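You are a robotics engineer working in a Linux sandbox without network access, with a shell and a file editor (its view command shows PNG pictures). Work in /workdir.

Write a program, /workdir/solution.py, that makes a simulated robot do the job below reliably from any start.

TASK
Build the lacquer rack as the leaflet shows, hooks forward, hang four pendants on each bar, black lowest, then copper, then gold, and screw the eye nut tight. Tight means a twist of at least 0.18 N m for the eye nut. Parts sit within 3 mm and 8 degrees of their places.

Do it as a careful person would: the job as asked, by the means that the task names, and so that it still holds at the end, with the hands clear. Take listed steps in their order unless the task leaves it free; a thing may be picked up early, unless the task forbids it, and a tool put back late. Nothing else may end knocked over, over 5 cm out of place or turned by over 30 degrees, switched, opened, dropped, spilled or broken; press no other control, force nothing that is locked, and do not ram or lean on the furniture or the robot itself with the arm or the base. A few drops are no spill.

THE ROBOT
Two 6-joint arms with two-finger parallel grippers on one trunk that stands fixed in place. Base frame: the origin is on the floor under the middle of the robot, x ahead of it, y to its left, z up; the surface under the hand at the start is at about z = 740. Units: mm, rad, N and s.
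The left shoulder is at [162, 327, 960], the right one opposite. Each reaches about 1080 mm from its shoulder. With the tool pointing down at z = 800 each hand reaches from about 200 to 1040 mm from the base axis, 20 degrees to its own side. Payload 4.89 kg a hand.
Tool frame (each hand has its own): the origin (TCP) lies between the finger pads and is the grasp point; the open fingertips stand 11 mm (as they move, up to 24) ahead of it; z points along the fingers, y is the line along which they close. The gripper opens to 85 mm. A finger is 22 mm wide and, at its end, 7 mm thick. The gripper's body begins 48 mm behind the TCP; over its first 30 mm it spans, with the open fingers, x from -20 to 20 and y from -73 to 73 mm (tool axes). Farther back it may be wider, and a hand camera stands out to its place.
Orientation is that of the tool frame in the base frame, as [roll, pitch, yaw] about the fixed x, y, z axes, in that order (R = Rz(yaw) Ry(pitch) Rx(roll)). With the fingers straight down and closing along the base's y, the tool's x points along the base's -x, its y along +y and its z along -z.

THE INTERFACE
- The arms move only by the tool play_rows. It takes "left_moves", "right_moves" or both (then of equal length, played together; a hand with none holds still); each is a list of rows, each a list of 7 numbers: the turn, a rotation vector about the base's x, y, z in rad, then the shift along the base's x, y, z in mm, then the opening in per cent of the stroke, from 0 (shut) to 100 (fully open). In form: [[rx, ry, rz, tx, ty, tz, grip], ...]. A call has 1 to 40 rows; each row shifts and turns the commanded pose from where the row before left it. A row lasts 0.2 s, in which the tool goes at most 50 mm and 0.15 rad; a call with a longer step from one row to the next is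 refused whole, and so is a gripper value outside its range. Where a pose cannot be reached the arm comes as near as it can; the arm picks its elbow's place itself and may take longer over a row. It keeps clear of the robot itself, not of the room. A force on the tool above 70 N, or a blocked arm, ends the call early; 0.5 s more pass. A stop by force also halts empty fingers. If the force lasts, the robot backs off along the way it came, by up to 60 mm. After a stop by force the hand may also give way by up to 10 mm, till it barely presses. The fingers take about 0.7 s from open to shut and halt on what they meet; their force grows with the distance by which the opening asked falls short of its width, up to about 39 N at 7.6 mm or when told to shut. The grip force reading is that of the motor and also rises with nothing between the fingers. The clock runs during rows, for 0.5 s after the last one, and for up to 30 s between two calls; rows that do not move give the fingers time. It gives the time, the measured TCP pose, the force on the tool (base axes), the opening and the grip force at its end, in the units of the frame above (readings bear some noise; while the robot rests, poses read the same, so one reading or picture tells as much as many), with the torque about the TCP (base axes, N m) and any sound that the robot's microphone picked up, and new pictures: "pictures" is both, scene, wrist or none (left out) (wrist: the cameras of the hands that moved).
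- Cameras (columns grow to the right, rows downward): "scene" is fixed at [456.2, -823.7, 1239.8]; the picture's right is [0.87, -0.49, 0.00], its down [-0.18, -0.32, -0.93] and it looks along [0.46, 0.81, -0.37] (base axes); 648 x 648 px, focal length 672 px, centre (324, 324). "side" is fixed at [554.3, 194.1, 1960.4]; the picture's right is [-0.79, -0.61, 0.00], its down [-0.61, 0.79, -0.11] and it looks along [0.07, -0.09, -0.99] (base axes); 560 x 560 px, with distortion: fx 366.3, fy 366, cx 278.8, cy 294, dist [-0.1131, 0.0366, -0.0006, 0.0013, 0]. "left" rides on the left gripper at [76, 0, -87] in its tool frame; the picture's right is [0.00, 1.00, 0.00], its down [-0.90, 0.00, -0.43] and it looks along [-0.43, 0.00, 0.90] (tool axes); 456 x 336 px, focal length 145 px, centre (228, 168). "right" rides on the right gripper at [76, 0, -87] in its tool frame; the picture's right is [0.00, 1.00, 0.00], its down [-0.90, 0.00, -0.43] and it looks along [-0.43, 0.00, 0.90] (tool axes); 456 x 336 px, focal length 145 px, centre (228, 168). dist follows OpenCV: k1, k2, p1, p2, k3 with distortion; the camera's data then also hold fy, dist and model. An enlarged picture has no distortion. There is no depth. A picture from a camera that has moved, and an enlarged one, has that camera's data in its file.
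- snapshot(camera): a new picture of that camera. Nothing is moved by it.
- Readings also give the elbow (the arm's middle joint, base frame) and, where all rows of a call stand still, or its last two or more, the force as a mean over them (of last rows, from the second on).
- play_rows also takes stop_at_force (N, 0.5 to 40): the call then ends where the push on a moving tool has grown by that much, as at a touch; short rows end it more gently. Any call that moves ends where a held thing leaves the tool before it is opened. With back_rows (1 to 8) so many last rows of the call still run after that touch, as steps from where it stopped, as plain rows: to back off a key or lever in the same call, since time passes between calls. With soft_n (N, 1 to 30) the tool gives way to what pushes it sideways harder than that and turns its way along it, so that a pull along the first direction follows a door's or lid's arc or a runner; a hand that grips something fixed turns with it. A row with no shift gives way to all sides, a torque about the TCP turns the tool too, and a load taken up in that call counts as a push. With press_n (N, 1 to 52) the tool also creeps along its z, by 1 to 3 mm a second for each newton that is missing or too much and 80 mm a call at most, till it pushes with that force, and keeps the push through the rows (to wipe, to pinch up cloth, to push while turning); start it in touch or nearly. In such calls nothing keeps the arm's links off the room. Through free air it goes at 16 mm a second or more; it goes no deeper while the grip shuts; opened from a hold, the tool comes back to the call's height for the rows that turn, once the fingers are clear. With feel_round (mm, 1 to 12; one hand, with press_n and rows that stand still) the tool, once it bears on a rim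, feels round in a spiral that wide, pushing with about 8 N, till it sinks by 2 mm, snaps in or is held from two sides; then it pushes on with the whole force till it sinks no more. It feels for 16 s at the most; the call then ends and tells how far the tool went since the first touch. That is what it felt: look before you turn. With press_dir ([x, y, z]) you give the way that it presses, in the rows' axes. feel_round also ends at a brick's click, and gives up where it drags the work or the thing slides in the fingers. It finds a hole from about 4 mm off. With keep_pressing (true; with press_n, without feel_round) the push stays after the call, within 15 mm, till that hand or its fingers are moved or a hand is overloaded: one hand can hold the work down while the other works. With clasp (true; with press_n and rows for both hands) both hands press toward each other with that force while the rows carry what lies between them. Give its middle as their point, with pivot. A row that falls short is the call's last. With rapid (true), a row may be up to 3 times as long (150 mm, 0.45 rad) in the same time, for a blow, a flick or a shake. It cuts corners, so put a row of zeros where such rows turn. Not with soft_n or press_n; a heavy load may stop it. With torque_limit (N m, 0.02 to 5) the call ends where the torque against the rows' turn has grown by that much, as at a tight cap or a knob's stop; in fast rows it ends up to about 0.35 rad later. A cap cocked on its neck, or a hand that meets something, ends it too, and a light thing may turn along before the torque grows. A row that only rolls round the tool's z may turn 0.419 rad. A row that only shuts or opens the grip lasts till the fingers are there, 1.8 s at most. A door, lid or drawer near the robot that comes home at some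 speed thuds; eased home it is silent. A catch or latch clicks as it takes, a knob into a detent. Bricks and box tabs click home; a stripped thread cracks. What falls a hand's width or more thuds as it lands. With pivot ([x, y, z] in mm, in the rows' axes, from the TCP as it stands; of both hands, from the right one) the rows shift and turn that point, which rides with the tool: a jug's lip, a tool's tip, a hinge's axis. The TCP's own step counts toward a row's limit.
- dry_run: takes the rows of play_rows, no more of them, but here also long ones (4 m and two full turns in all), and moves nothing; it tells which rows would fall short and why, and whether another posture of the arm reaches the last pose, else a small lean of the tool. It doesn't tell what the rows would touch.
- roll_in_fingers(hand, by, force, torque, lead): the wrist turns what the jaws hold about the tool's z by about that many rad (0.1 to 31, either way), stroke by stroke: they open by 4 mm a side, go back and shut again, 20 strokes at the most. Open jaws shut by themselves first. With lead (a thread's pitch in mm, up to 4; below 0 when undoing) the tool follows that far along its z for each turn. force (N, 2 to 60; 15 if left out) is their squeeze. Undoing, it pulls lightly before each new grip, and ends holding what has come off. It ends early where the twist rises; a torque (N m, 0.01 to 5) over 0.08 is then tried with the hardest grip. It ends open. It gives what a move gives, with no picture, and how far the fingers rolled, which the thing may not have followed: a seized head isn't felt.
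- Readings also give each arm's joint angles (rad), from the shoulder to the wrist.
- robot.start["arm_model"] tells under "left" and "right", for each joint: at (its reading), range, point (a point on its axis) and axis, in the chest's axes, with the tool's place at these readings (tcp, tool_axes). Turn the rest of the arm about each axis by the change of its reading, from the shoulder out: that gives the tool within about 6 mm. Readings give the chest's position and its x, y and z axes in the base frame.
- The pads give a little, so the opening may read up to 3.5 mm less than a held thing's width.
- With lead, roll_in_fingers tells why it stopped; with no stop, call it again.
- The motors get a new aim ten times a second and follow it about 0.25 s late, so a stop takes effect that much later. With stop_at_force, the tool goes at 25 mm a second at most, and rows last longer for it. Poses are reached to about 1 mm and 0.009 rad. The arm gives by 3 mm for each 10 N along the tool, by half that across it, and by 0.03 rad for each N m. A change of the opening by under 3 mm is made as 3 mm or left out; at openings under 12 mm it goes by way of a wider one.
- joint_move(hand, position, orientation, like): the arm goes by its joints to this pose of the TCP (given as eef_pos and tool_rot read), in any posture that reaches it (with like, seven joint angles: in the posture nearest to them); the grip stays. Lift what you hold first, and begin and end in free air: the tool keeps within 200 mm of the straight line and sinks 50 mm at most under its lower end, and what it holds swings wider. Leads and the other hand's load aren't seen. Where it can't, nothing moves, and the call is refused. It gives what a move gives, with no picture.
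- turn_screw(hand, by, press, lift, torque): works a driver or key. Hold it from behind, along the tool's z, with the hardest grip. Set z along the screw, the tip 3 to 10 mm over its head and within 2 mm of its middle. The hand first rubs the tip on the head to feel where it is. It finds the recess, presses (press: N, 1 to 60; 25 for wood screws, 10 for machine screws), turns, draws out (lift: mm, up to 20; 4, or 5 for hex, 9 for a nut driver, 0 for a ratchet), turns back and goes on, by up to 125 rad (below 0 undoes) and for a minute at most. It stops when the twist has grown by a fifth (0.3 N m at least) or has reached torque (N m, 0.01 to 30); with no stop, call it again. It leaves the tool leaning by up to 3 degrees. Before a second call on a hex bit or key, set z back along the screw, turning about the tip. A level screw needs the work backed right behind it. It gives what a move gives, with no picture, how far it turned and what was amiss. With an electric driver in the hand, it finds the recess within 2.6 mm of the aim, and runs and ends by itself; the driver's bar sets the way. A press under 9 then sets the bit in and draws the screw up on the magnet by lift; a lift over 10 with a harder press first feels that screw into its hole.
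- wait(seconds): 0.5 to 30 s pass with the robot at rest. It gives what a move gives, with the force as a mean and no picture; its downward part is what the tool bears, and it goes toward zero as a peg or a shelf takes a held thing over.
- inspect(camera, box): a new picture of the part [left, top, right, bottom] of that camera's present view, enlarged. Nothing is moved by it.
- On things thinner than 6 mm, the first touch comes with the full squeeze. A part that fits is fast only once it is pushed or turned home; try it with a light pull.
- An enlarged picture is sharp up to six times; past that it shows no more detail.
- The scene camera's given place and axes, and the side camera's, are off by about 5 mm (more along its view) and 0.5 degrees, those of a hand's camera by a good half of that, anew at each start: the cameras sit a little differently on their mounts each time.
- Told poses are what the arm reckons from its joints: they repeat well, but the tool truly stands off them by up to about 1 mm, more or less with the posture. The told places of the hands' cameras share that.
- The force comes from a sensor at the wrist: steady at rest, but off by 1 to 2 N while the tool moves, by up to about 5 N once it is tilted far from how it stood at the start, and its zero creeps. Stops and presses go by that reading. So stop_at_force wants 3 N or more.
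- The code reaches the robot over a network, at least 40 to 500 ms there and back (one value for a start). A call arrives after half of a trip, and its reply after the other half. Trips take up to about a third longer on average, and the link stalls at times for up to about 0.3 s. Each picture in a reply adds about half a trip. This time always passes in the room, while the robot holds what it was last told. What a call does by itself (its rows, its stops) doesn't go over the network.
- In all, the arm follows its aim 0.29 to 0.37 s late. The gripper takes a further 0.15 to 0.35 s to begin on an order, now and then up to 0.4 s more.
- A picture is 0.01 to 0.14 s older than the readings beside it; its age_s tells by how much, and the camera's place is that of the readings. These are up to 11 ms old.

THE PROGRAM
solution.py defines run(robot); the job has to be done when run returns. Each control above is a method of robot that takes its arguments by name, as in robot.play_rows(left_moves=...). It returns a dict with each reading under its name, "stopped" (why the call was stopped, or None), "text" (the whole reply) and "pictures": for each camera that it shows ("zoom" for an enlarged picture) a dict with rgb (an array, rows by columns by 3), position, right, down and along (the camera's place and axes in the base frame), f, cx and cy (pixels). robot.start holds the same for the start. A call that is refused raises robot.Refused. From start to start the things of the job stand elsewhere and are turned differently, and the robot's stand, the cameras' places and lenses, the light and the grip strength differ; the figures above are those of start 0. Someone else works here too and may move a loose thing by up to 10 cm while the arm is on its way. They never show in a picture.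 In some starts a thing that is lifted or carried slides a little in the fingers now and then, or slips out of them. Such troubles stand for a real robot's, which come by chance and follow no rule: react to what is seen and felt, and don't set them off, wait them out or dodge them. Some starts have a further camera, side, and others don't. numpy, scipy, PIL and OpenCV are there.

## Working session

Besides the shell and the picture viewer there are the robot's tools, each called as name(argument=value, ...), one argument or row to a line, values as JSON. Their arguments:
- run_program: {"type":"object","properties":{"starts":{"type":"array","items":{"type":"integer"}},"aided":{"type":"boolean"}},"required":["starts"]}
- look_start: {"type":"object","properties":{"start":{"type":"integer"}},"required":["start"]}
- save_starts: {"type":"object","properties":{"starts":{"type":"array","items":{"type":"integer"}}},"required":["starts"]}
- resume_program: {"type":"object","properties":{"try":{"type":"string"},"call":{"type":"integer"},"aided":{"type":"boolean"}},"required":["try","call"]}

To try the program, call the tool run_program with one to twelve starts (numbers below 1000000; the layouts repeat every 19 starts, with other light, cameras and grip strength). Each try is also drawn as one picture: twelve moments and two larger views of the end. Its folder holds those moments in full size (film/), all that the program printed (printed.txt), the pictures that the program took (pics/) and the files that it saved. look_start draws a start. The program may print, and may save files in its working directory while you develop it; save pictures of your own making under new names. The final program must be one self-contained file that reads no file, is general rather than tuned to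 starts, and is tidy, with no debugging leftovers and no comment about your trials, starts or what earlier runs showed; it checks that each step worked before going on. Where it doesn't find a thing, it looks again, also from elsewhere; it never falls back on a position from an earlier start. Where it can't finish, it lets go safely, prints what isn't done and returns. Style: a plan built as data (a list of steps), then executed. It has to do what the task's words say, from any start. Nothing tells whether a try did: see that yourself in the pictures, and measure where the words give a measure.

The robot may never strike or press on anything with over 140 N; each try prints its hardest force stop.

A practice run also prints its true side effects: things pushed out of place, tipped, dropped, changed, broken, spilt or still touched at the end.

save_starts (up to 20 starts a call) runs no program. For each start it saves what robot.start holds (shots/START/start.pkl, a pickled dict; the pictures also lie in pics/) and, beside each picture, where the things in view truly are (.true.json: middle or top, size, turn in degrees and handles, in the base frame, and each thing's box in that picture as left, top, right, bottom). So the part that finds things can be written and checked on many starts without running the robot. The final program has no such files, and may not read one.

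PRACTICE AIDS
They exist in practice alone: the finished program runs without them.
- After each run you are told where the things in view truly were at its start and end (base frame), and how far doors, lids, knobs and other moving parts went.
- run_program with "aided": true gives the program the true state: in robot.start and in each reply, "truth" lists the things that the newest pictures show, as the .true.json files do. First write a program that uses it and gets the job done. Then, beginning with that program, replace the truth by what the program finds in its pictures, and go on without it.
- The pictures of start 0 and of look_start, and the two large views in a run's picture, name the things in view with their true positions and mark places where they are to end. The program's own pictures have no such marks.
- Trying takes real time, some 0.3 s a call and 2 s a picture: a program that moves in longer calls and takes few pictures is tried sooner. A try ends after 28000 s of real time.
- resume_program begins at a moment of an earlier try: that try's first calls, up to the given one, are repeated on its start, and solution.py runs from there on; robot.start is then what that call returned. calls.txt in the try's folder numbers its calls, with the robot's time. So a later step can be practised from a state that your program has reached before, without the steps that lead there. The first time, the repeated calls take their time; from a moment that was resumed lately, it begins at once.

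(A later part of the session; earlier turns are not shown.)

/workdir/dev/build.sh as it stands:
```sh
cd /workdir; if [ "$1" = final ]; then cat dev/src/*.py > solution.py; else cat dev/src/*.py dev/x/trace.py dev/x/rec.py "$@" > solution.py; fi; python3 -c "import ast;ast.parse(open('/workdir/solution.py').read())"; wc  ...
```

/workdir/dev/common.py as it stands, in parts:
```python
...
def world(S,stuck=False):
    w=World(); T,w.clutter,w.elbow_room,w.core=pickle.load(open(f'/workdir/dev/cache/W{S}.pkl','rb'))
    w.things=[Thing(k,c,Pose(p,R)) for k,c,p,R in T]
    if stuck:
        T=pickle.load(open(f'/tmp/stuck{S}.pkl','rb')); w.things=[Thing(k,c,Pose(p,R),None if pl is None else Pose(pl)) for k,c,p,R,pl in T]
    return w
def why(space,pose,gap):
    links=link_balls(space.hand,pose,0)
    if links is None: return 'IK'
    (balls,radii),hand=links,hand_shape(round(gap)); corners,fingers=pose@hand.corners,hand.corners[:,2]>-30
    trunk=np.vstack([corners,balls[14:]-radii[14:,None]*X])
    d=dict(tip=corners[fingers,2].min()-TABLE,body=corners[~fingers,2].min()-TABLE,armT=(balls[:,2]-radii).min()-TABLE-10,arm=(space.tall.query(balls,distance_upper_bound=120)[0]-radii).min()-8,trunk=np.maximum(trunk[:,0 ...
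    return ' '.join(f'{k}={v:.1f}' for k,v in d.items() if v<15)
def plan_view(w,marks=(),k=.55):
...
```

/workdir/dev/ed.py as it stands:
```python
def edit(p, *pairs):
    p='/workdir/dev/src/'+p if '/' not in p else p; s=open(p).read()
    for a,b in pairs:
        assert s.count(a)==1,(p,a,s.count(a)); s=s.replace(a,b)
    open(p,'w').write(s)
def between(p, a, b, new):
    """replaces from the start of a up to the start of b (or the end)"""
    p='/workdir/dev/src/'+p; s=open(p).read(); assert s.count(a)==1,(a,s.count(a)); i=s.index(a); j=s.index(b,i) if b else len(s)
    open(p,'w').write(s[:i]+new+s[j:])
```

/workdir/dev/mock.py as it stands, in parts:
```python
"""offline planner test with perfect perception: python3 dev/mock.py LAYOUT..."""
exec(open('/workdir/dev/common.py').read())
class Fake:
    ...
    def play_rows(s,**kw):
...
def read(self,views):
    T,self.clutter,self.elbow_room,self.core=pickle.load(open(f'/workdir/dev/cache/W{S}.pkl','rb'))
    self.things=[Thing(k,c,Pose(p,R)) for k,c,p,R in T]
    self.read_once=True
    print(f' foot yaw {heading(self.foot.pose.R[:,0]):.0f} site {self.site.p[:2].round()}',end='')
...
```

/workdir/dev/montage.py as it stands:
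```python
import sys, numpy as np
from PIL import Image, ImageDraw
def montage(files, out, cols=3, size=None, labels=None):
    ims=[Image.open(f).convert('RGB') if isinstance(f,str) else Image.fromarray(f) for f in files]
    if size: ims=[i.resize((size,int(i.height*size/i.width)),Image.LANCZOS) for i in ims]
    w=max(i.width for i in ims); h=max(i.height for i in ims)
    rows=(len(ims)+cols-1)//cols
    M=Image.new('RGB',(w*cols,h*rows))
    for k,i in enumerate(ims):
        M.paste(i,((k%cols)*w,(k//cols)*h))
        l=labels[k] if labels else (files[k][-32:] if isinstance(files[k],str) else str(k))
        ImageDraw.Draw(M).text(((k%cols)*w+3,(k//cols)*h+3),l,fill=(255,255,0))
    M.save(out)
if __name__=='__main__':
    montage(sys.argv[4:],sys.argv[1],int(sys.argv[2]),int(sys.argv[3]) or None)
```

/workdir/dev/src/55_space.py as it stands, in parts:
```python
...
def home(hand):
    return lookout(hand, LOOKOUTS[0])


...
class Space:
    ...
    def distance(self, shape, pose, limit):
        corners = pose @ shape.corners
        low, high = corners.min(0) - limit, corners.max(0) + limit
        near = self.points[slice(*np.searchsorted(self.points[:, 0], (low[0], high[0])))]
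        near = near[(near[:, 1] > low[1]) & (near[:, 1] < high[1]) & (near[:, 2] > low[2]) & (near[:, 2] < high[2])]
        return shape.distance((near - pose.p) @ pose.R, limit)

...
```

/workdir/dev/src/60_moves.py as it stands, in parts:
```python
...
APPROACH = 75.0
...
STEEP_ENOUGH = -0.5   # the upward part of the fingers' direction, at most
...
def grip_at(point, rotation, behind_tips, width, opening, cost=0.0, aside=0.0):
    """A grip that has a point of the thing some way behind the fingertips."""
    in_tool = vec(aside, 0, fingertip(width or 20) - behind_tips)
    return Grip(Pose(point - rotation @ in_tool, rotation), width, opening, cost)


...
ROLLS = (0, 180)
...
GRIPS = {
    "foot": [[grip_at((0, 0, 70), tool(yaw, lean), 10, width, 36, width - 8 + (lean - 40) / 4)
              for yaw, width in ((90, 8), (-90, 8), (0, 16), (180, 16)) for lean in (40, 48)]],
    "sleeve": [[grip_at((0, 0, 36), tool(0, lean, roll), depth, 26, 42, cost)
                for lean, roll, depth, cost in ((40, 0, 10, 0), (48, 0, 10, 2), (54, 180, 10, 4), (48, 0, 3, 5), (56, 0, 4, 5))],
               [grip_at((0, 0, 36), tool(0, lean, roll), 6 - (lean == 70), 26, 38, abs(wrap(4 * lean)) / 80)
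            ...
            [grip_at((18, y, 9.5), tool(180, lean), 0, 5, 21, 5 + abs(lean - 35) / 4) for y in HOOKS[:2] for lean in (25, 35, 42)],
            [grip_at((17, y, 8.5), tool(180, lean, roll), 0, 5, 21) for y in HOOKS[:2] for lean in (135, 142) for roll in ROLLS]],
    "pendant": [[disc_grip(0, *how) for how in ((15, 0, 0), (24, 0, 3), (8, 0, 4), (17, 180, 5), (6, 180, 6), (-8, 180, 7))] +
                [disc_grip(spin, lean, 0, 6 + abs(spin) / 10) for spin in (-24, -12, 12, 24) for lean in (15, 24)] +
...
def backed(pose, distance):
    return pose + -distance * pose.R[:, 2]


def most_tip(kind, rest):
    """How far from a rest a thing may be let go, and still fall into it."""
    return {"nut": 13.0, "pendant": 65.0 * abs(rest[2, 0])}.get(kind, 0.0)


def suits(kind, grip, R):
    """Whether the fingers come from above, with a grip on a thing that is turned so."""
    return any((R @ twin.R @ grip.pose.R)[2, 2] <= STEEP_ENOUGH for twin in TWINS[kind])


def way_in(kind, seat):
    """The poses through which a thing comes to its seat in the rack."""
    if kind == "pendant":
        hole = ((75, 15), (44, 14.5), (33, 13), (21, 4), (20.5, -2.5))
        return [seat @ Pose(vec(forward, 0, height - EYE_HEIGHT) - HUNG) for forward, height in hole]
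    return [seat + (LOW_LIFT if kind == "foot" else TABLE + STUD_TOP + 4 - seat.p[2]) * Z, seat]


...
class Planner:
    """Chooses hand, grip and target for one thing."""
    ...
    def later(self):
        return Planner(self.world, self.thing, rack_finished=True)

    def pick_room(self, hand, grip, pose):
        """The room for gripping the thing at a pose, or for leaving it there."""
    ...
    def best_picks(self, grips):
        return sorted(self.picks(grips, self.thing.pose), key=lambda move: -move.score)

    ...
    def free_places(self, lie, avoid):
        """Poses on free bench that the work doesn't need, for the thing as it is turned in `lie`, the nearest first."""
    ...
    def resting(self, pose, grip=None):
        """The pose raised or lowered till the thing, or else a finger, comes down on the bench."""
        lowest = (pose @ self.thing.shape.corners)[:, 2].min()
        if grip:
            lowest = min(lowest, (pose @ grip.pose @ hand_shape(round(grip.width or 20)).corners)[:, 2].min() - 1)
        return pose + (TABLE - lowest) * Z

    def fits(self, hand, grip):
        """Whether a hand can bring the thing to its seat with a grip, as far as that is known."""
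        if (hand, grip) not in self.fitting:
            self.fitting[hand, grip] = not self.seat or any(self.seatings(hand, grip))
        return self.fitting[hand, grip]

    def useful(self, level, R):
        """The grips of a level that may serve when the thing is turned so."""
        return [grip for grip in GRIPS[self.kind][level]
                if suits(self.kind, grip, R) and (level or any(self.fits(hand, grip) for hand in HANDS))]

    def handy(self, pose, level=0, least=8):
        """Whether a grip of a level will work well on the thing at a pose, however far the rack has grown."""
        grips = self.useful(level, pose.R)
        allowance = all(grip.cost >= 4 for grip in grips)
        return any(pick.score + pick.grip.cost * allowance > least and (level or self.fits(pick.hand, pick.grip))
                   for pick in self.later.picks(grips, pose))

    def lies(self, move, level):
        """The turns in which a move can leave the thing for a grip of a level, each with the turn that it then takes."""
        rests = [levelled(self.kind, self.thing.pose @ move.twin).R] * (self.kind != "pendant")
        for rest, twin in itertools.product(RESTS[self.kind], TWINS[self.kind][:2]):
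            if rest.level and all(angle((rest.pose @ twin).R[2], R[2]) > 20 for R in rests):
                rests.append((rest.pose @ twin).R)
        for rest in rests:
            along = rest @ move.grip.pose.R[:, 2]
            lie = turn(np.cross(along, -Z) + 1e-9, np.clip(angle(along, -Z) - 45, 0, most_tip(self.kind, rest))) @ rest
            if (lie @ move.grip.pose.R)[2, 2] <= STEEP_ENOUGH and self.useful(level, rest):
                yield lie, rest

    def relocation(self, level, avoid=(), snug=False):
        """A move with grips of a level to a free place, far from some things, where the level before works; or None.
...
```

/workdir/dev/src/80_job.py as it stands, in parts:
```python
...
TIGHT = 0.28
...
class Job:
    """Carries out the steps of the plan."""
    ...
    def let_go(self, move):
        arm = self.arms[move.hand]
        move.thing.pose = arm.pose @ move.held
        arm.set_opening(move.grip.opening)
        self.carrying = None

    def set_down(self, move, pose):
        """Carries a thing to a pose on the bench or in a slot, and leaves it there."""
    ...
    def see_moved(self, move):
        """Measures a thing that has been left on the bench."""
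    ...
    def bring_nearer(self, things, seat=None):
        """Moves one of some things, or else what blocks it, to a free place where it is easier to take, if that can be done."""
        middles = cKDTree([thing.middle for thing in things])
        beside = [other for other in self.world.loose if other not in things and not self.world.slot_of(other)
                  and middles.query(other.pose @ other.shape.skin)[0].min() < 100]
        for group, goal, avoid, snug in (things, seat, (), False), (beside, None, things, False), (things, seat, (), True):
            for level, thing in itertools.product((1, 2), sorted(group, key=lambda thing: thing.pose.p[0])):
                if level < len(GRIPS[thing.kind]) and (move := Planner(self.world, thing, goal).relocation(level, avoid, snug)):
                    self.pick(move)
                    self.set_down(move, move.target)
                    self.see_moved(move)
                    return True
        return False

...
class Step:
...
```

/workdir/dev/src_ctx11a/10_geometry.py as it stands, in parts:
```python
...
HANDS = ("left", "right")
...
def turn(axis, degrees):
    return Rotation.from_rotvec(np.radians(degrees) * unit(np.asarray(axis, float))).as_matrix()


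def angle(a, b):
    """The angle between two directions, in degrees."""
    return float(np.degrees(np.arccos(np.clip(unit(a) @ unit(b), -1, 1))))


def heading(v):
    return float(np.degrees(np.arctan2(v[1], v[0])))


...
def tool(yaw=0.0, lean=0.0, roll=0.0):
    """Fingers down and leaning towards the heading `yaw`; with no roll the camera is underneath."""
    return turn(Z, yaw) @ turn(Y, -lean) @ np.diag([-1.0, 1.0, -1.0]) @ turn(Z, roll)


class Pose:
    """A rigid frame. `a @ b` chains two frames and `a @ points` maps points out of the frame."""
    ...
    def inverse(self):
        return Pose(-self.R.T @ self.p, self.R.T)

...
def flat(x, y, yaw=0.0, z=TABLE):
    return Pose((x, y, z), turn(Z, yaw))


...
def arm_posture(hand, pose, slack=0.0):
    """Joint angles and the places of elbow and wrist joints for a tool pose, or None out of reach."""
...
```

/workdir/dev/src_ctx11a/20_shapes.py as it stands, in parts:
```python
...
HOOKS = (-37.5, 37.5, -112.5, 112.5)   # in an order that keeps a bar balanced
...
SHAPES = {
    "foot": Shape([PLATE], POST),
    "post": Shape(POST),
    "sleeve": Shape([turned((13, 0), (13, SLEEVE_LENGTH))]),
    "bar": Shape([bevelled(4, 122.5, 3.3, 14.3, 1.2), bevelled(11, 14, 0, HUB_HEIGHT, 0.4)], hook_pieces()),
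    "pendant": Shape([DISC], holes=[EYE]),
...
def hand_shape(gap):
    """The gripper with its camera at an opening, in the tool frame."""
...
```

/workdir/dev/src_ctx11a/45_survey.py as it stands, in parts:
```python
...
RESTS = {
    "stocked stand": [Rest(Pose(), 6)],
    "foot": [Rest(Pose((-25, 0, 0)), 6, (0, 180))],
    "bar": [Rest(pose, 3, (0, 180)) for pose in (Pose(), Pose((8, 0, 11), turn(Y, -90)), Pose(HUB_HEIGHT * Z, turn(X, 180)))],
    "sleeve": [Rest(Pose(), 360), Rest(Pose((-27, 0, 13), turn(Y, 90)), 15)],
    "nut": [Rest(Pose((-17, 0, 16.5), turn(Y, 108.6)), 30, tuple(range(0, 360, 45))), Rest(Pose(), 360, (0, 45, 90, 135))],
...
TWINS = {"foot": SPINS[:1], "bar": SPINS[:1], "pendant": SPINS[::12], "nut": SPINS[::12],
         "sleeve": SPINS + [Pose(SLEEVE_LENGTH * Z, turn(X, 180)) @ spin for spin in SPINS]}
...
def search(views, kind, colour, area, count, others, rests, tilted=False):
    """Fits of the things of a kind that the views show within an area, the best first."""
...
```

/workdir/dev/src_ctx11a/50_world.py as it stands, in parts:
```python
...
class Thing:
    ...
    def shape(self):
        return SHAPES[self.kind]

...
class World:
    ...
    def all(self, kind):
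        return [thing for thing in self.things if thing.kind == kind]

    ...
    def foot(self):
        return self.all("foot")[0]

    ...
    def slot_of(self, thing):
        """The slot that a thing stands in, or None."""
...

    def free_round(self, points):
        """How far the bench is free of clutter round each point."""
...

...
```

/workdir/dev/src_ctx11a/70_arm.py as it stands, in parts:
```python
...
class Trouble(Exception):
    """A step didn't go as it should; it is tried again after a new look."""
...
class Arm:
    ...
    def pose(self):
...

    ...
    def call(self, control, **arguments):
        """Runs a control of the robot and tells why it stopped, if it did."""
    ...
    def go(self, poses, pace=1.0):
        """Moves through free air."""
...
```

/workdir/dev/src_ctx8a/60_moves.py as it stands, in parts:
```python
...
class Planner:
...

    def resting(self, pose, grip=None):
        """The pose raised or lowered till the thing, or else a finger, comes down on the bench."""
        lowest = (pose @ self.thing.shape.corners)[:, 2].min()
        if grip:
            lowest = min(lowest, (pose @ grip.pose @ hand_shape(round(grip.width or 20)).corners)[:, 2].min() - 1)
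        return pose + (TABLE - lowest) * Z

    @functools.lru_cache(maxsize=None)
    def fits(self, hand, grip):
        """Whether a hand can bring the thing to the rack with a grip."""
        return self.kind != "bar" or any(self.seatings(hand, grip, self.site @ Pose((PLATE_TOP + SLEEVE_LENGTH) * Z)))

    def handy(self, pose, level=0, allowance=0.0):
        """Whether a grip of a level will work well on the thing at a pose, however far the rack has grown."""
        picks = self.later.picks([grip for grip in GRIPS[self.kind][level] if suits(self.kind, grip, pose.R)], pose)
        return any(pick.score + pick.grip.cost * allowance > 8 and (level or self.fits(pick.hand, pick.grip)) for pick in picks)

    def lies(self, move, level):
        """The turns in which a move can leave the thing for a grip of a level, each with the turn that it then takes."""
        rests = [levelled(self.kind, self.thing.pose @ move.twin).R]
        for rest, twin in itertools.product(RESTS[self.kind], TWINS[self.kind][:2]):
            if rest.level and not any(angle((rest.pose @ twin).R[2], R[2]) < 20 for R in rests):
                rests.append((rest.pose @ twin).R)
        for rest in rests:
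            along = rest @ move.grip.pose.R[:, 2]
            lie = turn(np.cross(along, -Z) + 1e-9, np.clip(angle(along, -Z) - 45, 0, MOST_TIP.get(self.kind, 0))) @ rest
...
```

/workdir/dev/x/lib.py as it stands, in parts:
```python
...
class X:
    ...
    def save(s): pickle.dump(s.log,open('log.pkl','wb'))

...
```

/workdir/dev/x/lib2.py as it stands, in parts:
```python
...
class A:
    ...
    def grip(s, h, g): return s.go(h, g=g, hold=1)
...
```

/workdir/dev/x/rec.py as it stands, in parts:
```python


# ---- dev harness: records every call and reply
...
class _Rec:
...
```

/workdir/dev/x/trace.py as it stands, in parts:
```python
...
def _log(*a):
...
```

View /workdir/runs/027_start40/film.png

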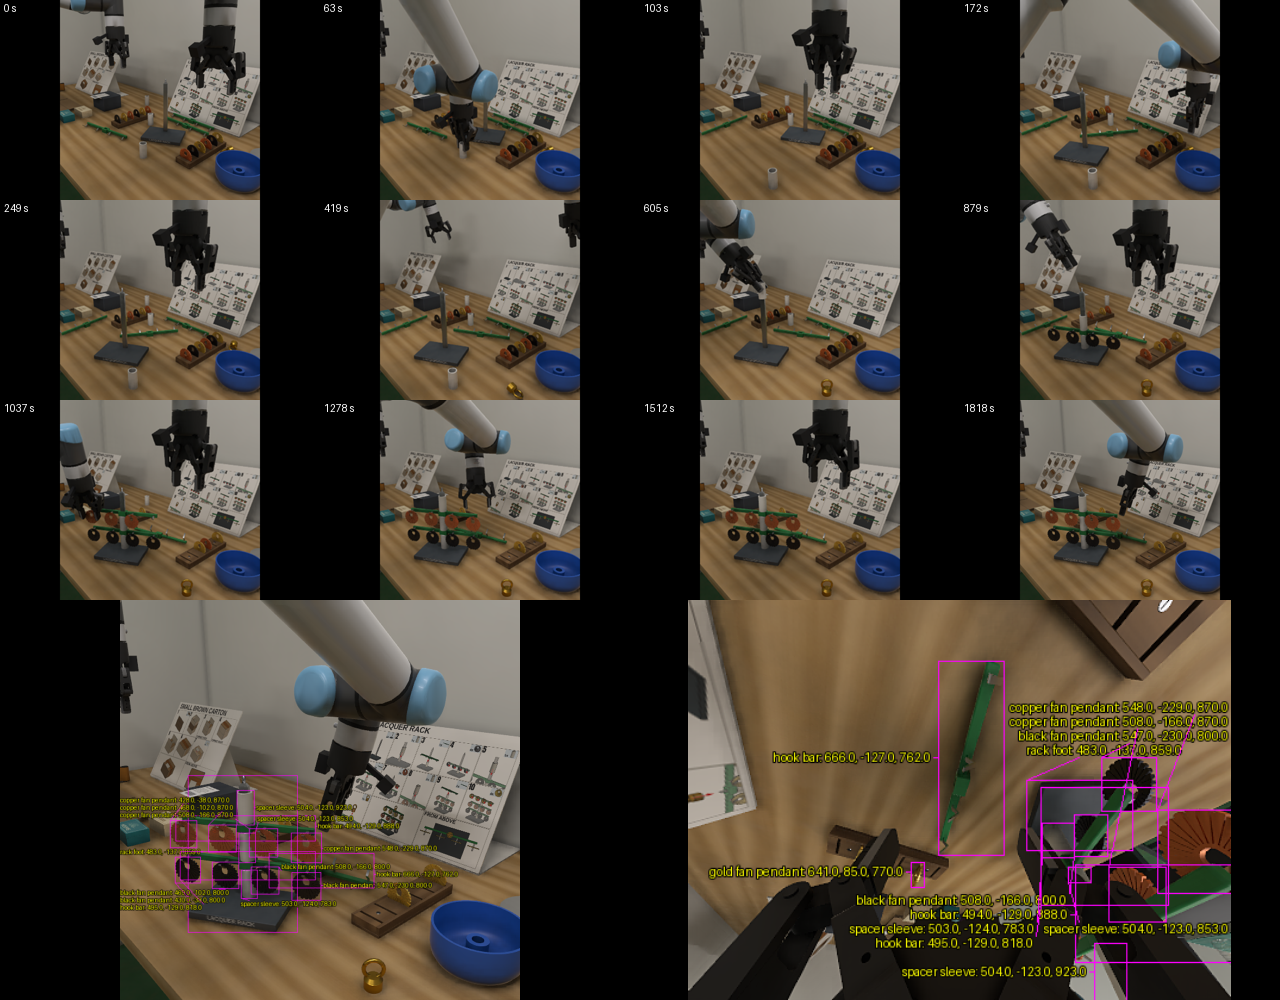

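```bash
cd /workdir; export OMP_NUM_THREADS=1 OPENBLAS_NUM_THREADS=1; cat > /tmp/e1.py <<'E'
exec(open('/workdir/dev/ed.py').read())
s=open('/workdir/dev/mock.py').read()
new='''if '-k' in sys.argv:
    rng=np.random.default_rng(int(os.environ.get('SEED',0))); _fp=Job.fit_part; REP=int(os.environ.get('REP',3)); KINDS=os.environ.get('KINDS','bar sleeve nut').split()
    import copy
    def fit_part(self,kind,colour,seat):
        if kind not in KINDS or any(t.seat is seat for t in self.world.things): return _fp(self,kind,colour,seat)
        w=self.world
        if getattr(self,'_done',None) is seat: return _fp(self,kind,colour,seat)
        self._done=seat; saved=[(t,t.pose,t.seat) for t in w.things]
        for rep in range(REP*(3 if kind=='nut' else 1)):
            t=[t for t in w.loose if t.kind==kind][0]
            while True:
                k=rng.integers(len(RESTS[kind])); p=w.foot.pose.p+(rng.uniform(-130,420),rng.uniform(-400,400),0)
                t.pose=flat(*p[:2],rng.uniform(0,360))@RESTS[kind][k].pose; sk=t.pose@t.shape.skin
                if w.free_round(sk).min()>8 and all(o.shape.distance(o.pose.inverse()@sk,3)>0 and t.shape.distance(t.pose.inverse()@(o.pose@o.shape.skin),3)>0 for o in w.things if o is not t): break
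            others=[o for o in w.loose if o.kind==kind and o is not t]; t0=time.time(); start=t.pose
            for o in others: o.colour='x'
            n=0; Trouble.__init__=_tr
            try:
                while not _fp(self,kind,colour,seat):
                    n+=1
                    if n>5: raise Trouble('LOOP')
                print(f" {kind[0]}{k}:{n}/{time.time()-t0:.0f}s",end='',flush=True)
            except Trouble as e:
                tag=f'{S}{kind[0]}{len(w.rack)}{rep}'
                print(f"\\n  FAIL {tag} rest{k} n{n} from {start.p.round()} yaw {heading(start.R[:,1]):.0f} now {t.pose.p.round()} up{t.pose.R[2].round(2)} {time.time()-t0:.0f}s: {e}",flush=True)
                pickle.dump([(o.kind,o.colour,o.pose.p,o.pose.R,o.seat and o.seat.p) for o in w.things],open(f'/tmp/stuck{tag}.pkl','wb'))
            self.carrying=None; self.tight=False
            for h in HANDS: R.P[h]=home(h); R.play_rows()
            for a in self.arms.values(): a.readings.update(R.s)
            Trouble.__init__=tr
            for o in others: o.colour=colour
            w.things=[o for o,*_ in saved]
            for o,p,s in saved: o.pose,o.seat,o.sure=p,s,True
        return _fp(self,kind,colour,seat)
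    Job.fit_part=fit_part
VERB='''
s=s.replace('VERB=',new,1) if '-k' not in s else s
open('/workdir/dev/mock.py','w').write(s)
edit('/workdir/dev/common.py',("open(f'/tmp/stuck{S}.pkl','rb')","open(f'/tmp/stuck{S if stuck is True else stuck}.pkl','rb')"))
E
python3 /tmp/e1.py; time SEED=1 timeout 570 python3 dev/mock.py 2 7 9 -k 2>&1 | cut -c1-200
```

```text
2: foot yaw -150 site [ 496. -120.] s0:0/2s s0:0/3s s0:0/3s b2:2/3s b1:2/4s b1:2/2s s0:0/3s s1:0/1s s0:0/2s b2:2/4s
  FAIL 2b81 rest2 n0 from [910.  86. 756.] yaw 40 now [910.  86. 756.] up[ 0.  0. -1.] 0s: no grip on the bar is free
 b2:2/2s s0:0/1s s0:0/1s
  FAIL 2s132 rest1 n0 from [588. 253. 753.] yaw 73 now [588. 253. 753.] up[-1.  0.  0.] 305s: no grip on the sleeve is free
 b1:1/2s b1:1/1s b1:2/3s n0:2/2s n1:0/0s n1:0/1s n0:2/2s n1:1/1s n1:0/0s n1:0/1s n1:0/1s n1:0/1sThe rack is built.
   [634 calls, sim 3976 s, cpu 390 s]
7: foot yaw -179 site [500. -66.] s0:0/3s s0:0/1s
real	9m30.011s
user	9m22.767s
sys	0m0.435s
```

```bash
cd /workdir; export OMP_NUM_THREADS=1 OPENBLAS_NUM_THREADS=1; cat > /tmp/a3.py <<'E'
exec(open('/workdir/dev/common.py').read())
from PIL import Image
ims=[]
for tag in sys.argv[1:]:
    import re
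    S=int(re.match(r'\d+',tag)[0]); kind={'b':'bar','s':'sleeve','n':'nut'}[re.search('[bsn]',tag)[0]]
    w=world(S,tag); t=[t for t in w.loose if t.kind==kind and t.colour!='x'][0]
    print(tag,t.name,t.pose.p,t.pose.R[2],w.foot.pose.p)
    P=Planner(w,t)
    for lv,G in enumerate(GRIPS[kind]):
        best=[]
        for hand in HANDS:
            for g in G:
                for tw in TWINS[kind]:
                    at=t.pose@tw@g.pose
                    if at.R[2,2]>STEEP_ENOUGH: continue
                    best.append((round(float(P.pick_room(hand,g,t.pose@tw)),1),hand,round(angle(at.R[:,2],-Z)),round(heading(at.R[:,2])),why(P.spaces[hand],at,g.opening),why(P.spaces[hand],backed(at,75),g.opening)))
        best.sort(key=lambda b:-b[0]); print(' level',lv,len(best),sum(b[0]>=1.5 for b in best))
        for b in best[:3]: print('   ',b)
    ims.append(plan_view(w,[(t.pose.p,(255,0,255))],.45))
Image.fromarray(np.hstack(ims)).save('/workdir/dev/v/m1.png')
E
python3 /tmp/a3.py 2b81 2s132
```

```text
2b81 bar [909.62  86.48 756.  ] [ 0.  0. -1.] [ 496.1  -120.17  740.  ]
 level 0 0 0
 level 1 0 0
 level 2 16 0
    (-57.3, 'left', 38, -50, 'tip=2.8 arm=-57.3 hand=13.2', 'arm=-18.3')
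    (-57.3, 'left', 38, -50, 'tip=2.8 arm=-57.3 hand=13.9', 'arm=-18.3')
    (-62.7, 'left', 38, -50, 'tip=2.8 arm=-62.7 hand=4.1', 'arm=-11.3')
2s132 sleeve [588.29 253.34 753.  ] [-1.  0.  0.] [ 496.1  -120.17  740.  ]
 level 0 132 0
    (-0.7, 'left', 42, 163, 'tip=6.7 hand=-1.1', '')
    (-1.4, 'right', 34, -17, 'tip=6.7 hand=-2.7', 'arm=12.0 hand=3.3')
    (-1.7, 'left', 34, 163, 'tip=6.7 hand=-2.6', '')
 level 1 224 12
    (15.0, 'left', 15, 73, 'tip=1.6', '')
    (15.0, 'right', 15, 73, 'tip=1.6', '')
    (15.0, 'right', 15, 73, 'tip=1.6', '')
```

View /workdir/dev/v/m1.png

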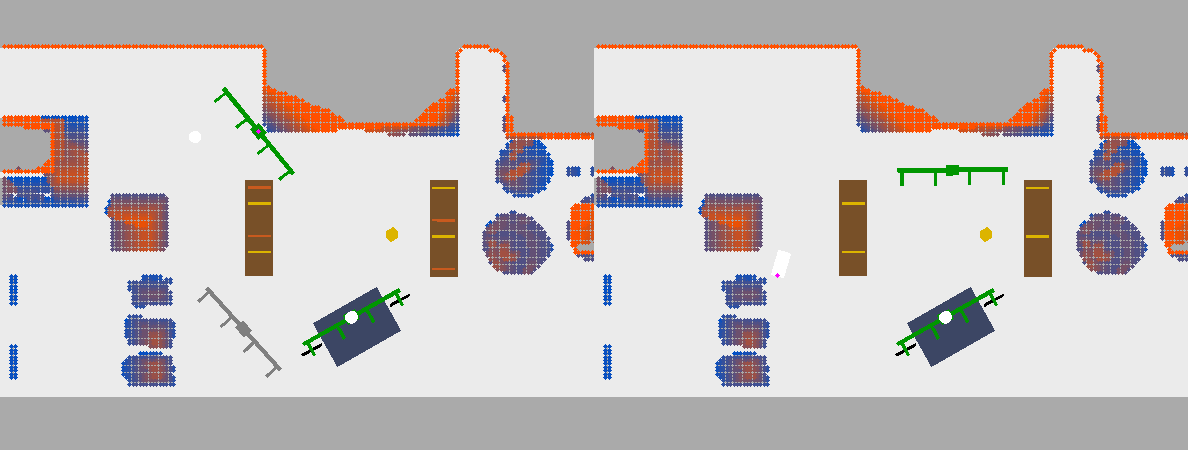

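```bash
cd /workdir; export OMP_NUM_THREADS=1 OPENBLAS_NUM_THREADS=1; cat > /tmp/a4.py <<'E'
exec(open('/workdir/dev/common.py').read())
w=world(2,'2s132'); t=[t for t in w.loose if t.kind=='sleeve' and t.colour!='x'][0]
P=Planner(w,t,w.foot.pose@Pose((16+140)*Z))
print([[P.fits(h,g) for h in HANDS] for g in GRIPS['sleeve'][0]])
picks=P.best_picks(GRIPS['sleeve'][1])
for m in picks[:12]:
    print(m.hand,round(m.score,1),GRIPS['sleeve'][1].index(m.grip),[(lie[2].round(2),rest[2].round(2)) for lie,rest in P.lies(m,0)])
m=picks[0]
for lie,rest in P.lies(m,0):
    for place in P.free_places(lie,())[:400:40]:
        target=P.resting(place,m.grip); settled=P.resting(Pose(target.p,target.R@lie.T@rest))
        print(target.p.round(),P.pick_room(m.hand,m.grip,target),sorted([(round(p.score,1),p.grip.cost) for p in P.later.picks(P.useful(0,settled.R),settled)])[-2:])
E
python3 /tmp/a4.py | cut -c1-220
```

```text
[[True, True], [True, True], [True, True], [True, True], [True, True]]
left 12.0 10 [(array([-0.97,  0.26,  0.  ]), array([-0.97,  0.26,  0.  ]))]
left 12.0 11 [(array([-0.97, -0.26, -0.  ]), array([-0.97, -0.26, -0.  ])), (array([-0.97,  0.26,  0.  ]), array([-0.97,  0.26,  0.  ]))]
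right 11.0 10 [(array([-0.97,  0.26,  0.  ]), array([-0.97,  0.26,  0.  ]))]
right 11.0 10 [(array([-0.97, -0.26, -0.  ]), array([-0.97, -0.26, -0.  ])), (array([-0.97,  0.26,  0.  ]), array([-0.97,  0.26,  0.  ]))]
right 11.0 11 [(array([-0.97,  0.26,  0.  ]), array([-0.97,  0.26,  0.  ]))]
right 11.0 11 [(array([-0.97, -0.26, -0.  ]), array([-0.97, -0.26, -0.  ])), (array([-0.97,  0.26,  0.  ]), array([-0.97,  0.26,  0.  ]))]
left 8.5 11 [(array([-1.,  0., -0.]), array([-1.,  0., -0.]))]
right 7.5 11 [(array([-1.,  0., -0.]), array([-1.,  0., -0.]))]
right 7.5 10 [(array([-1.,  0., -0.]), array([-1.,  0., -0.]))]
left 5.6 10 [(array([-1.,  0., -0.]), array([-1.,  0., -0.]))]
left 3.3 9 [(array([-1.,  0., -0.]), array([-1.,  0., -0.]))]
left 0.6 8 [(array([-1.,  0., -0.]), array([-1.,  0., -0.]))]
[590. 210. 753.] 15.0 [(np.float64(7.0), 5), (np.float64(7.0), 5)]
[470. 180. 753.] 15.0 [(np.float64(7.0), 5), (np.float64(7.0), 5)]
[500. 210. 753.] 15.0 [(np.float64(6.7), 5), (np.float64(6.8), 5)]
[680. 180. 753.] 15.0 [(np.float64(7.0), 5)]
[440. 150. 753.] 15.0 [(np.float64(5.4), 5), (np.float64(6.0), 5)]
[470. 150. 753.] -100.0 [(np.float64(7.0), 5), (np.float64(7.0), 5)]
[440. 150. 753.] 15.0 [(np.float64(7.0), 5), (np.float64(7.0), 5)]
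[530. 120. 753.] -100.0 [(np.float64(7.0), 5), (np.float64(7.0), 5)]
[470. 120. 753.] 15.0 [(np.float64(6.0), 5), (np.float64(6.1), 5)]
[530.  90. 753.] -100.0 [(np.float64(6.0), 5), (np.float64(7.0), 5)]
```

```bash
cd /workdir; export OMP_NUM_THREADS=1 OPENBLAS_NUM_THREADS=1; cat > /tmp/e1.py <<'E'
exec(open('/workdir/dev/ed.py').read())
between('60_moves.py','def suits(kind, grip, R):','def way_in','''@functools.lru_cache(maxsize=None)
def workable(kind, level, up):
    """The grips of a level that come from above and clear the bench, when a thing rests with a direction of its frame up."""
    def works(at, grip):
        lowest = ((at @ hand_shape(grip.opening).corners) @ up).min()
        return at.R[:, 2] @ up <= STEEP_ENOUGH and lowest > (SHAPES[kind].corners @ up).min()

    return [grip for grip in GRIPS[kind][level] if any(works(twin @ grip.pose, grip) for twin in TWINS[kind])]


''')
between('60_moves.py','    def useful(self, level, R):','    def lies(','''    def useful(self, level, R):
        """The grips of a level that may serve when the thing is turned so."""
        grips = workable(self.kind, level, tuple(R[2].round(3)))
        return [grip for grip in grips if level or any(self.fits(hand, grip) for hand in HANDS)]

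    def handy(self, pose, level=0, least=8):
        """Whether a grip of a level will work well on the thing at a pose, however far the rack has grown."""
        grips = self.useful(level, pose.R)
        return any(pick.score + min(grip.cost for grip in grips) > least and (level or self.fits(pick.hand, pick.grip))
                   for pick in self.later.picks(grips, pose))

''')
edit('60_moves.py',
('''            [grip_at((17, y, 8.5), tool(180, lean, roll), 0, 5, 21) for y in HOOKS[:2] for lean in (135, 142) for roll in ROLLS]],
''','''            [grip_at((0, 0, 8), tool(180, 90, roll) @ turn(Y, lean), 5, 16, 32, abs(lean) / 20)
             for roll in (90, -90) for lean in (0, -20, 20)] +
            [grip_at((17, y, 8.5), tool(180, lean, roll), 0, 5, 21) for y in HOOKS[:2] for lean in (135, 142) for roll in ROLLS],
            [grip_at((0, 0, 4), turn(X, 180) @ tool(yaw, lean, roll), 4.5 if lean else 9, 22, 36, lean / 20)
             for yaw in (90, -90) for lean in (0, 20, 40) for roll in ROLLS]],
'''))
edit('80_job.py',('itertools.product((1, 2), sorted(group','itertools.product((1, 2, 3), sorted(group'))
E
python3 /tmp/e1.py; cat > /tmp/a5.py <<'E'
exec(open('/workdir/dev/common.py').read())
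for kind in ('sleeve','bar','pendant','nut'):
    for r in RESTS[kind]:
        print(kind,r.pose.R[2].round(2),[(len(G),len(w:=workable(kind,l,tuple(r.pose.R[2].round(3)))),min([g.cost for g in w],default=None)) for l,G in enumerate(GRIPS[kind])])
E
python3 /tmp/a5.py; (SEED=1 timeout 2400 python3 dev/mock.py 2 7 9 12 15 -k > /tmp/mk.txt 2>&1 &) ; sleep 420; cut -c1-200 /tmp/mk.txt
```

```text
sleeve [0. 0. 1.] [(5, 5, 0), (12, 8, 0.0)]
sleeve [-1.  0.  0.] [(5, 5, 0), (12, 8, 0.0)]
bar [0. 0. 1.] [(2, 2, 0.0), (18, 18, 0.0), (14, 0, None), (12, 0, None)]
bar [1. 0. 0.] [(2, 0, None), (18, 4, 5.0), (14, 14, 0.0), (12, 0, None)]
bar [ 0.  0. -1.] [(2, 0, None), (18, 0, None), (14, 8, 0.0), (12, 12, 0.0)]
pendant [1. 0. 0.] [(20, 6, 6.0), (12, 6, 0.0), (288, 90, 2.0)]
pendant [0. 0. 1.] [(20, 17, 0), (12, 12, 0.0), (288, 31, 1.0)]
pendant [0.82 0.   0.57] [(20, 20, 0), (12, 12, 0.0), (288, 90, 1.0)]
pendant [0.37 0.   0.93] [(20, 20, 0), (12, 12, 0.0), (288, 52, 1.0)]
nut [-0.95  0.   -0.32] [(1, 0, None), (8, 2, 0.0), (288, 288, 0.0)]
nut [0. 0. 1.] [(1, 1, 0.0), (8, 6, 0.0), (288, 0, None)]
2: foot yaw -150 site [ 496. -120.] s0:0/1s s0:0/2s s0:0/3s b2:2/2s (tight route) (felt route)
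  NOROUTE left 32.0 [(array([ 417., -386.,  845.]), array([  0.,   0., -62.]), np.float64(8.9), 'arm=8.9'), (array([ 500.,  410., 1050.]), array([0., 0., 0.]), 15.0, '')]
 b1:2/3s b1:2/2s s0:0/2s s1:0/1s s0:0/2s b2:2/3s
  FAIL 2b81 rest2 n0 from [910.  86. 756.] yaw 40 now [910.  86. 756.] up[ 0.  0. -1.] 0s: no grip on the bar is free
 b2:2/2s s0:0/1s s0:0/1s
  FAIL 2s132 rest1 n0 from [588. 253. 753.] yaw 73 now [588. 253. 753.] up[-1.  0.  0.] 292s: no grip on the sleeve is free
 b1:1/3s b1:1/1s b1:2/3s n0:2/2s n1:0/1s n1:0/1s n0:2/3s n1:1/1s n1:0/0s n1:0/1s n1:0/1s n1:0/1sThe rack is built.
   [636 calls, sim 3985 s, cpu 367 s]
7: foot yaw -179 site [500. -66.] s0:0/3s s0:0/1s
```

```bash
cd /workdir; export OMP_NUM_THREADS=1 OPENBLAS_NUM_THREADS=1; pkill -f mock.py; cat > /tmp/e1.py <<'E'
exec(open('/workdir/dev/ed.py').read())
edit('60_moves.py',
('''        grips = self.useful(level, pose.R)
        return any(pick.score + min(grip.cost for grip in grips) > least and (level or self.fits(pick.hand, pick.grip))
                   for pick in self.later.picks(grips, pose))
''','''        return any(pick.score + pick.grip.cost > least and (level or self.fits(pick.hand, pick.grip))
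                   for pick in self.later.picks(self.useful(level, pose.R), pose))
'''))
E
python3 /tmp/e1.py; (SEED=1 timeout 2400 python3 dev/mock.py 2 7 9 12 15 -k > /tmp/mk.txt 2>&1 &) ; sleep 480; cut -c1-240 /tmp/mk.txt
```

```text
2: foot yaw -150 site [ 496. -120.] s0:0/1s s0:0/3s s0:0/3s b2:2/3s (tight route) (felt route)
  NOROUTE left 32.0 [(array([ 417., -386.,  845.]), array([  0.,   0., -62.]), np.float64(8.9), 'arm=8.9'), (array([ 500.,  410., 1050.]), array([0., 0., 0.]), 15.0, '')]
 b1:2/4s b1:2/2s s0:0/3s s1:0/1s s0:0/2s b2:2/4s
  FAIL 2b81 rest2 n0 from [910.  86. 756.] yaw 40 now [910.  86. 756.] up[ 0.  0. -1.] 0s: no grip on the bar is free
 b2:2/2s s0:0/1s s0:0/1s s1:1/1s b1:1/3s b1:1/1s b1:2/3s n0:2/3s n1:0/1s n1:0/1s n0:2/3s n1:1/1s n1:0/1s n1:0/1s n1:0/1s n1:0/1sThe rack is built.
   [652 calls, sim 4027 s, cpu 85 s]
7: foot yaw -179 site [500. -66.] s0:0/3s s0:0/1s s1:1/3s b1:2/4s b1:1/1s b2:3/3s s0:0/3s s0:0/1s s0:0/2s b0:0/1s b0:1/2s b1:2/3s s1:0/1s s1:0/1s s0:0/2s b1:2/3s b0:0/0s b1:2/2s n0:2/3s n0:1/1s n0:2/3s n1:0/1s n0:2/2s n0:2/3s n1:0/1s n0:1/1
   [708 calls, sim 4160 s, cpu 97 s]
9: foot yaw 71 site [480. -70.] s1:1/2s s0:0/3s s1:1/2s b1:1/2s b2:2/3s b0:0/1s s0:0/3s s0:0/3s s1:1/1s b0:0/1s b1:1/2s b2:2/2s s1:0/1s s1:0/1s s0:1/3s b0:0/1s b0:0/1s b0:0/0s n0:1/2s n0:1/1s n1:0/1s n1:0/1s n1:0/1s n1:0/1s n1:0/1s n1:0/1s 
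   [580 calls, sim 3818 s, cpu 68 s]
12: foot yaw -15 site [481.  31.] s0:0/2s s0:0/2s s1:0/1s b0:0/1s b1:2/2s b0:0/1s s1:0/1s s0:0/2s s0:0/1s b0:0/1s b1:1/2s b2:2/2s s1:0/1s s0:0/1s s1:0/1s b2:2/2s b0:0/1s b0:0/1s n0:2/3s n0:2/2s n0:2/2s n1:0/0s n1:0/1s n1:1/1s n1:0/0s n0:2/3
   [633 calls, sim 3975 s, cpu 68 s]
15: foot yaw 178 site [521. -70.] s0:0/2s s0:0/2s s0:1/2s b1:2/2s b0:0/1s b1:1/1s s0:0/2s s1:0/1s s1:0/1s b1:1/3s
  FAIL 15b81 rest1 n0 from [ 675. -347.  751.] yaw -6 now [ 675. -347.  751.] up[1. 0. 0.] 0s: no grip on the bar is free
 b2:2/2s s0:0/2s s1:0/1s s1:1/1s b0:0/1s b0:0/1s b2:3/4s n0:2/2s n0:2/4s n1:0/0s n1:1/1s n0:1/1s n1:0/1s n0:1/1s n1:0/1s n1:1/1sThe rack is built.
   [642 calls, sim 3971 s, cpu 77 s]
```

```bash
cd /workdir; export OMP_NUM_THREADS=1 OPENBLAS_NUM_THREADS=1; python3 /tmp/a3.py 15b81 2b81 | cut -c1-150
```

```text
15b81 bar [ 675.44 -347.47  751.  ] [1. 0. 0.] [520.55 -69.77 740.  ]
 level 0 0 0
 level 1 8 0
    (0.8, 'left', 48, -96, 'hand=1.1', '')
    (0.8, 'right', 48, -96, 'hand=1.1', '')
    (-3.9, 'right', 55, -96, 'hand=-1.0', 'hand=11.6')
 level 2 28 0
    (-0.1, 'right', 45, 84, 'hand=-6.1', 'arm=7.5 hand=-0.7')
    (-0.1, 'right', 45, 84, 'hand=-6.1', 'arm=7.5 hand=-0.7')
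    (-0.8, 'right', 45, 84, 'arm=14.4 hand=-0.3', 'arm=-37.7 hand=-1.6')
 level 3 0 0
2b81 bar [909.62  86.48 756.  ] [ 0.  0. -1.] [ 496.1  -120.17  740.  ]
 level 0 0 0
 level 1 0 0
 level 2 16 0
    (-57.3, 'left', 38, -50, 'tip=2.8 arm=-57.3 hand=13.2', 'arm=-18.3')
    (-57.3, 'left', 38, -50, 'tip=2.8 arm=-57.3 hand=13.9', 'arm=-18.3')
    (-62.7, 'left', 38, -50, 'tip=2.8 arm=-62.7 hand=4.1', 'arm=-11.3')
 level 3 24 0
    (-1.2, 'left', 20, 40, 'tip=6.2 hand=-3.4', 'hand=7.3')
    (-1.2, 'left', 20, 40, 'tip=6.2 hand=-3.4', 'hand=7.3')
    (-1.2, 'left', 40, 40, 'tip=4.3 hand=-3.4', '')
```

```bash
cd /workdir; export OMP_NUM_THREADS=1 OPENBLAS_NUM_THREADS=1; cat > dev/x/upset.py <<'E'


# ---- dev harness: lays things in odd rests and forces odd grips
_done = set()
def _upset(job, thing, grips, rest):
    P = Planner(job.world, thing)
    for move in P.best_picks(grips):
        for tw in TWINS[thing.kind][:2]:
            lie = (rest.pose @ tw).R; along = lie @ move.grip.pose.R[:, 2]
            lie = turn(np.cross(along, -Z) + 1e-9, np.clip(angle(along, -Z) - 45, 0, most_tip(thing.kind, lie))) @ lie
            if (lie @ move.grip.pose.R)[2, 2] > STEEP_ENOUGH: continue
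            for place in P.free_places(lie, ())[:1500]:
                target = P.resting(place, move.grip)
                if arm_posture(move.hand, target @ move.grip.pose, slack=-0.2) and P.pick_room(move.hand, move.grip, target) >= 10 and target.p[0] < 800:
                    _log('UPSET', thing.name); move = replace(move, target=target); job.pick(move); job.set_down(move, target); job.see_moved(move); return True
    _log('UPSET impossible'); return True
def _force(job, thing, level, grips):
    old = GRIPS[thing.kind][level]; GRIPS[thing.kind][level] = grips
    try: move = Planner(job.world, thing).relocation(level)
    finally: GRIPS[thing.kind][level] = old
    _log('FORCE', thing.name, level, bool(move))
    if move: job.pick(move); job.set_down(move, move.target); job.see_moved(move)
    return True
def _odd(job, kind):
    L = [t for t in job.world.loose if t.kind == kind]
    odd = [t for t in L if (abs(t.pose.R[2, 2]) < .9 or kind == 'bar' and t.pose.R[2, 2] < 0) and not job.world.slot_of(t)]
    return (odd or sorted(L, key=lambda t: (t.colour != 'black', t.pose.p[0])))[0]
def _once(name, f):
    def g(job):
        if name in _done: return True
        r = f(job); _done.add(name); return r
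    return Step(name, g, needed=False)
def _lose(job, kind):
    _done.add('lose' + kind); _odd(job, kind).sure = False; _S['troubles'] -= 1; raise Trouble('INJECTED loss')
_B = GRIPS['bar']
_TESTS = {
 'bar': [_once('b1', lambda j: _upset(j, _odd(j, 'bar'), _B[1][12:], RESTS['bar'][1])),
         _once('b2', lambda j: _force(j, _odd(j, 'bar'), 2, _B[2][:6])),
         _once('b3', lambda j: _upset(j, _odd(j, 'bar'), _B[2][6:], RESTS['bar'][2])),
         _once('losebar', lambda j: _lose(j, 'bar')),
         _once('b4', lambda j: _force(j, _odd(j, 'bar'), 3, _B[3]))],
 'sleeve': [_once('s1', lambda j: _upset(j, _odd(j, 'sleeve'), GRIPS['sleeve'][1], RESTS['sleeve'][1])),
            _once('losesleeve', lambda j: _lose(j, 'sleeve')),
            _once('s2', lambda j: _force(j, _odd(j, 'sleeve'), 1, GRIPS['sleeve'][1][8:]))],
 'pendant': [_once('p1', lambda j: _upset(j, _odd(j, 'pendant'), GRIPS['pendant'][1], RESTS['pendant'][0])),
             _once('p2', lambda j: _force(j, _odd(j, 'pendant'), 2, GRIPS['pendant'][2][180:][5::6])),
             _once('p3', lambda j: _force(j, _odd(j, 'pendant'), 2, GRIPS['pendant'][2][180:][4::6]))]}
_fit_part2 = Job.fit_part
def _odd_first(self, kind, colour, seat):
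    L = [t for t in self.world.loose if (t.kind, t.colour) == (kind, colour)]
    hide = [t for t in L if t is not _odd(self, kind)] if L and kind != 'nut' and abs(_odd(self, kind).pose.R[2, 2]) < .9 else []
    for t in hide: t.colour = 'x'
    try: return _fit_part2(self, kind, colour, seat)
    finally:
        for t in hide: t.colour = colour
Job.fit_part = _odd_first
_wind = Job.wind
def _short_wind(self, move):
    if 'wind' in _done: return _wind(self, move)
    _done.add('wind'); arm, self.carrying = self.arms[move.hand], None
    arm.call("roll_in_fingers", hand=move.hand, by=14, lead=1, torque=TIGHT, force=20); self.let_go(move); arm.go([backed(arm.pose, APPROACH)])
Job.wind = _short_wind
_make = make_plan
def make_plan():
    p = [s for s in _make() if 'pendant' not in s.what or s.what == 'black pendant 1']
    return p[:4] + _TESTS['bar'] + _TESTS['sleeve'] + _TESTS['pendant'] + p[4:]
E
bash dev/build.sh dev/x/upset.py
```

```text
2311 solution.py
```

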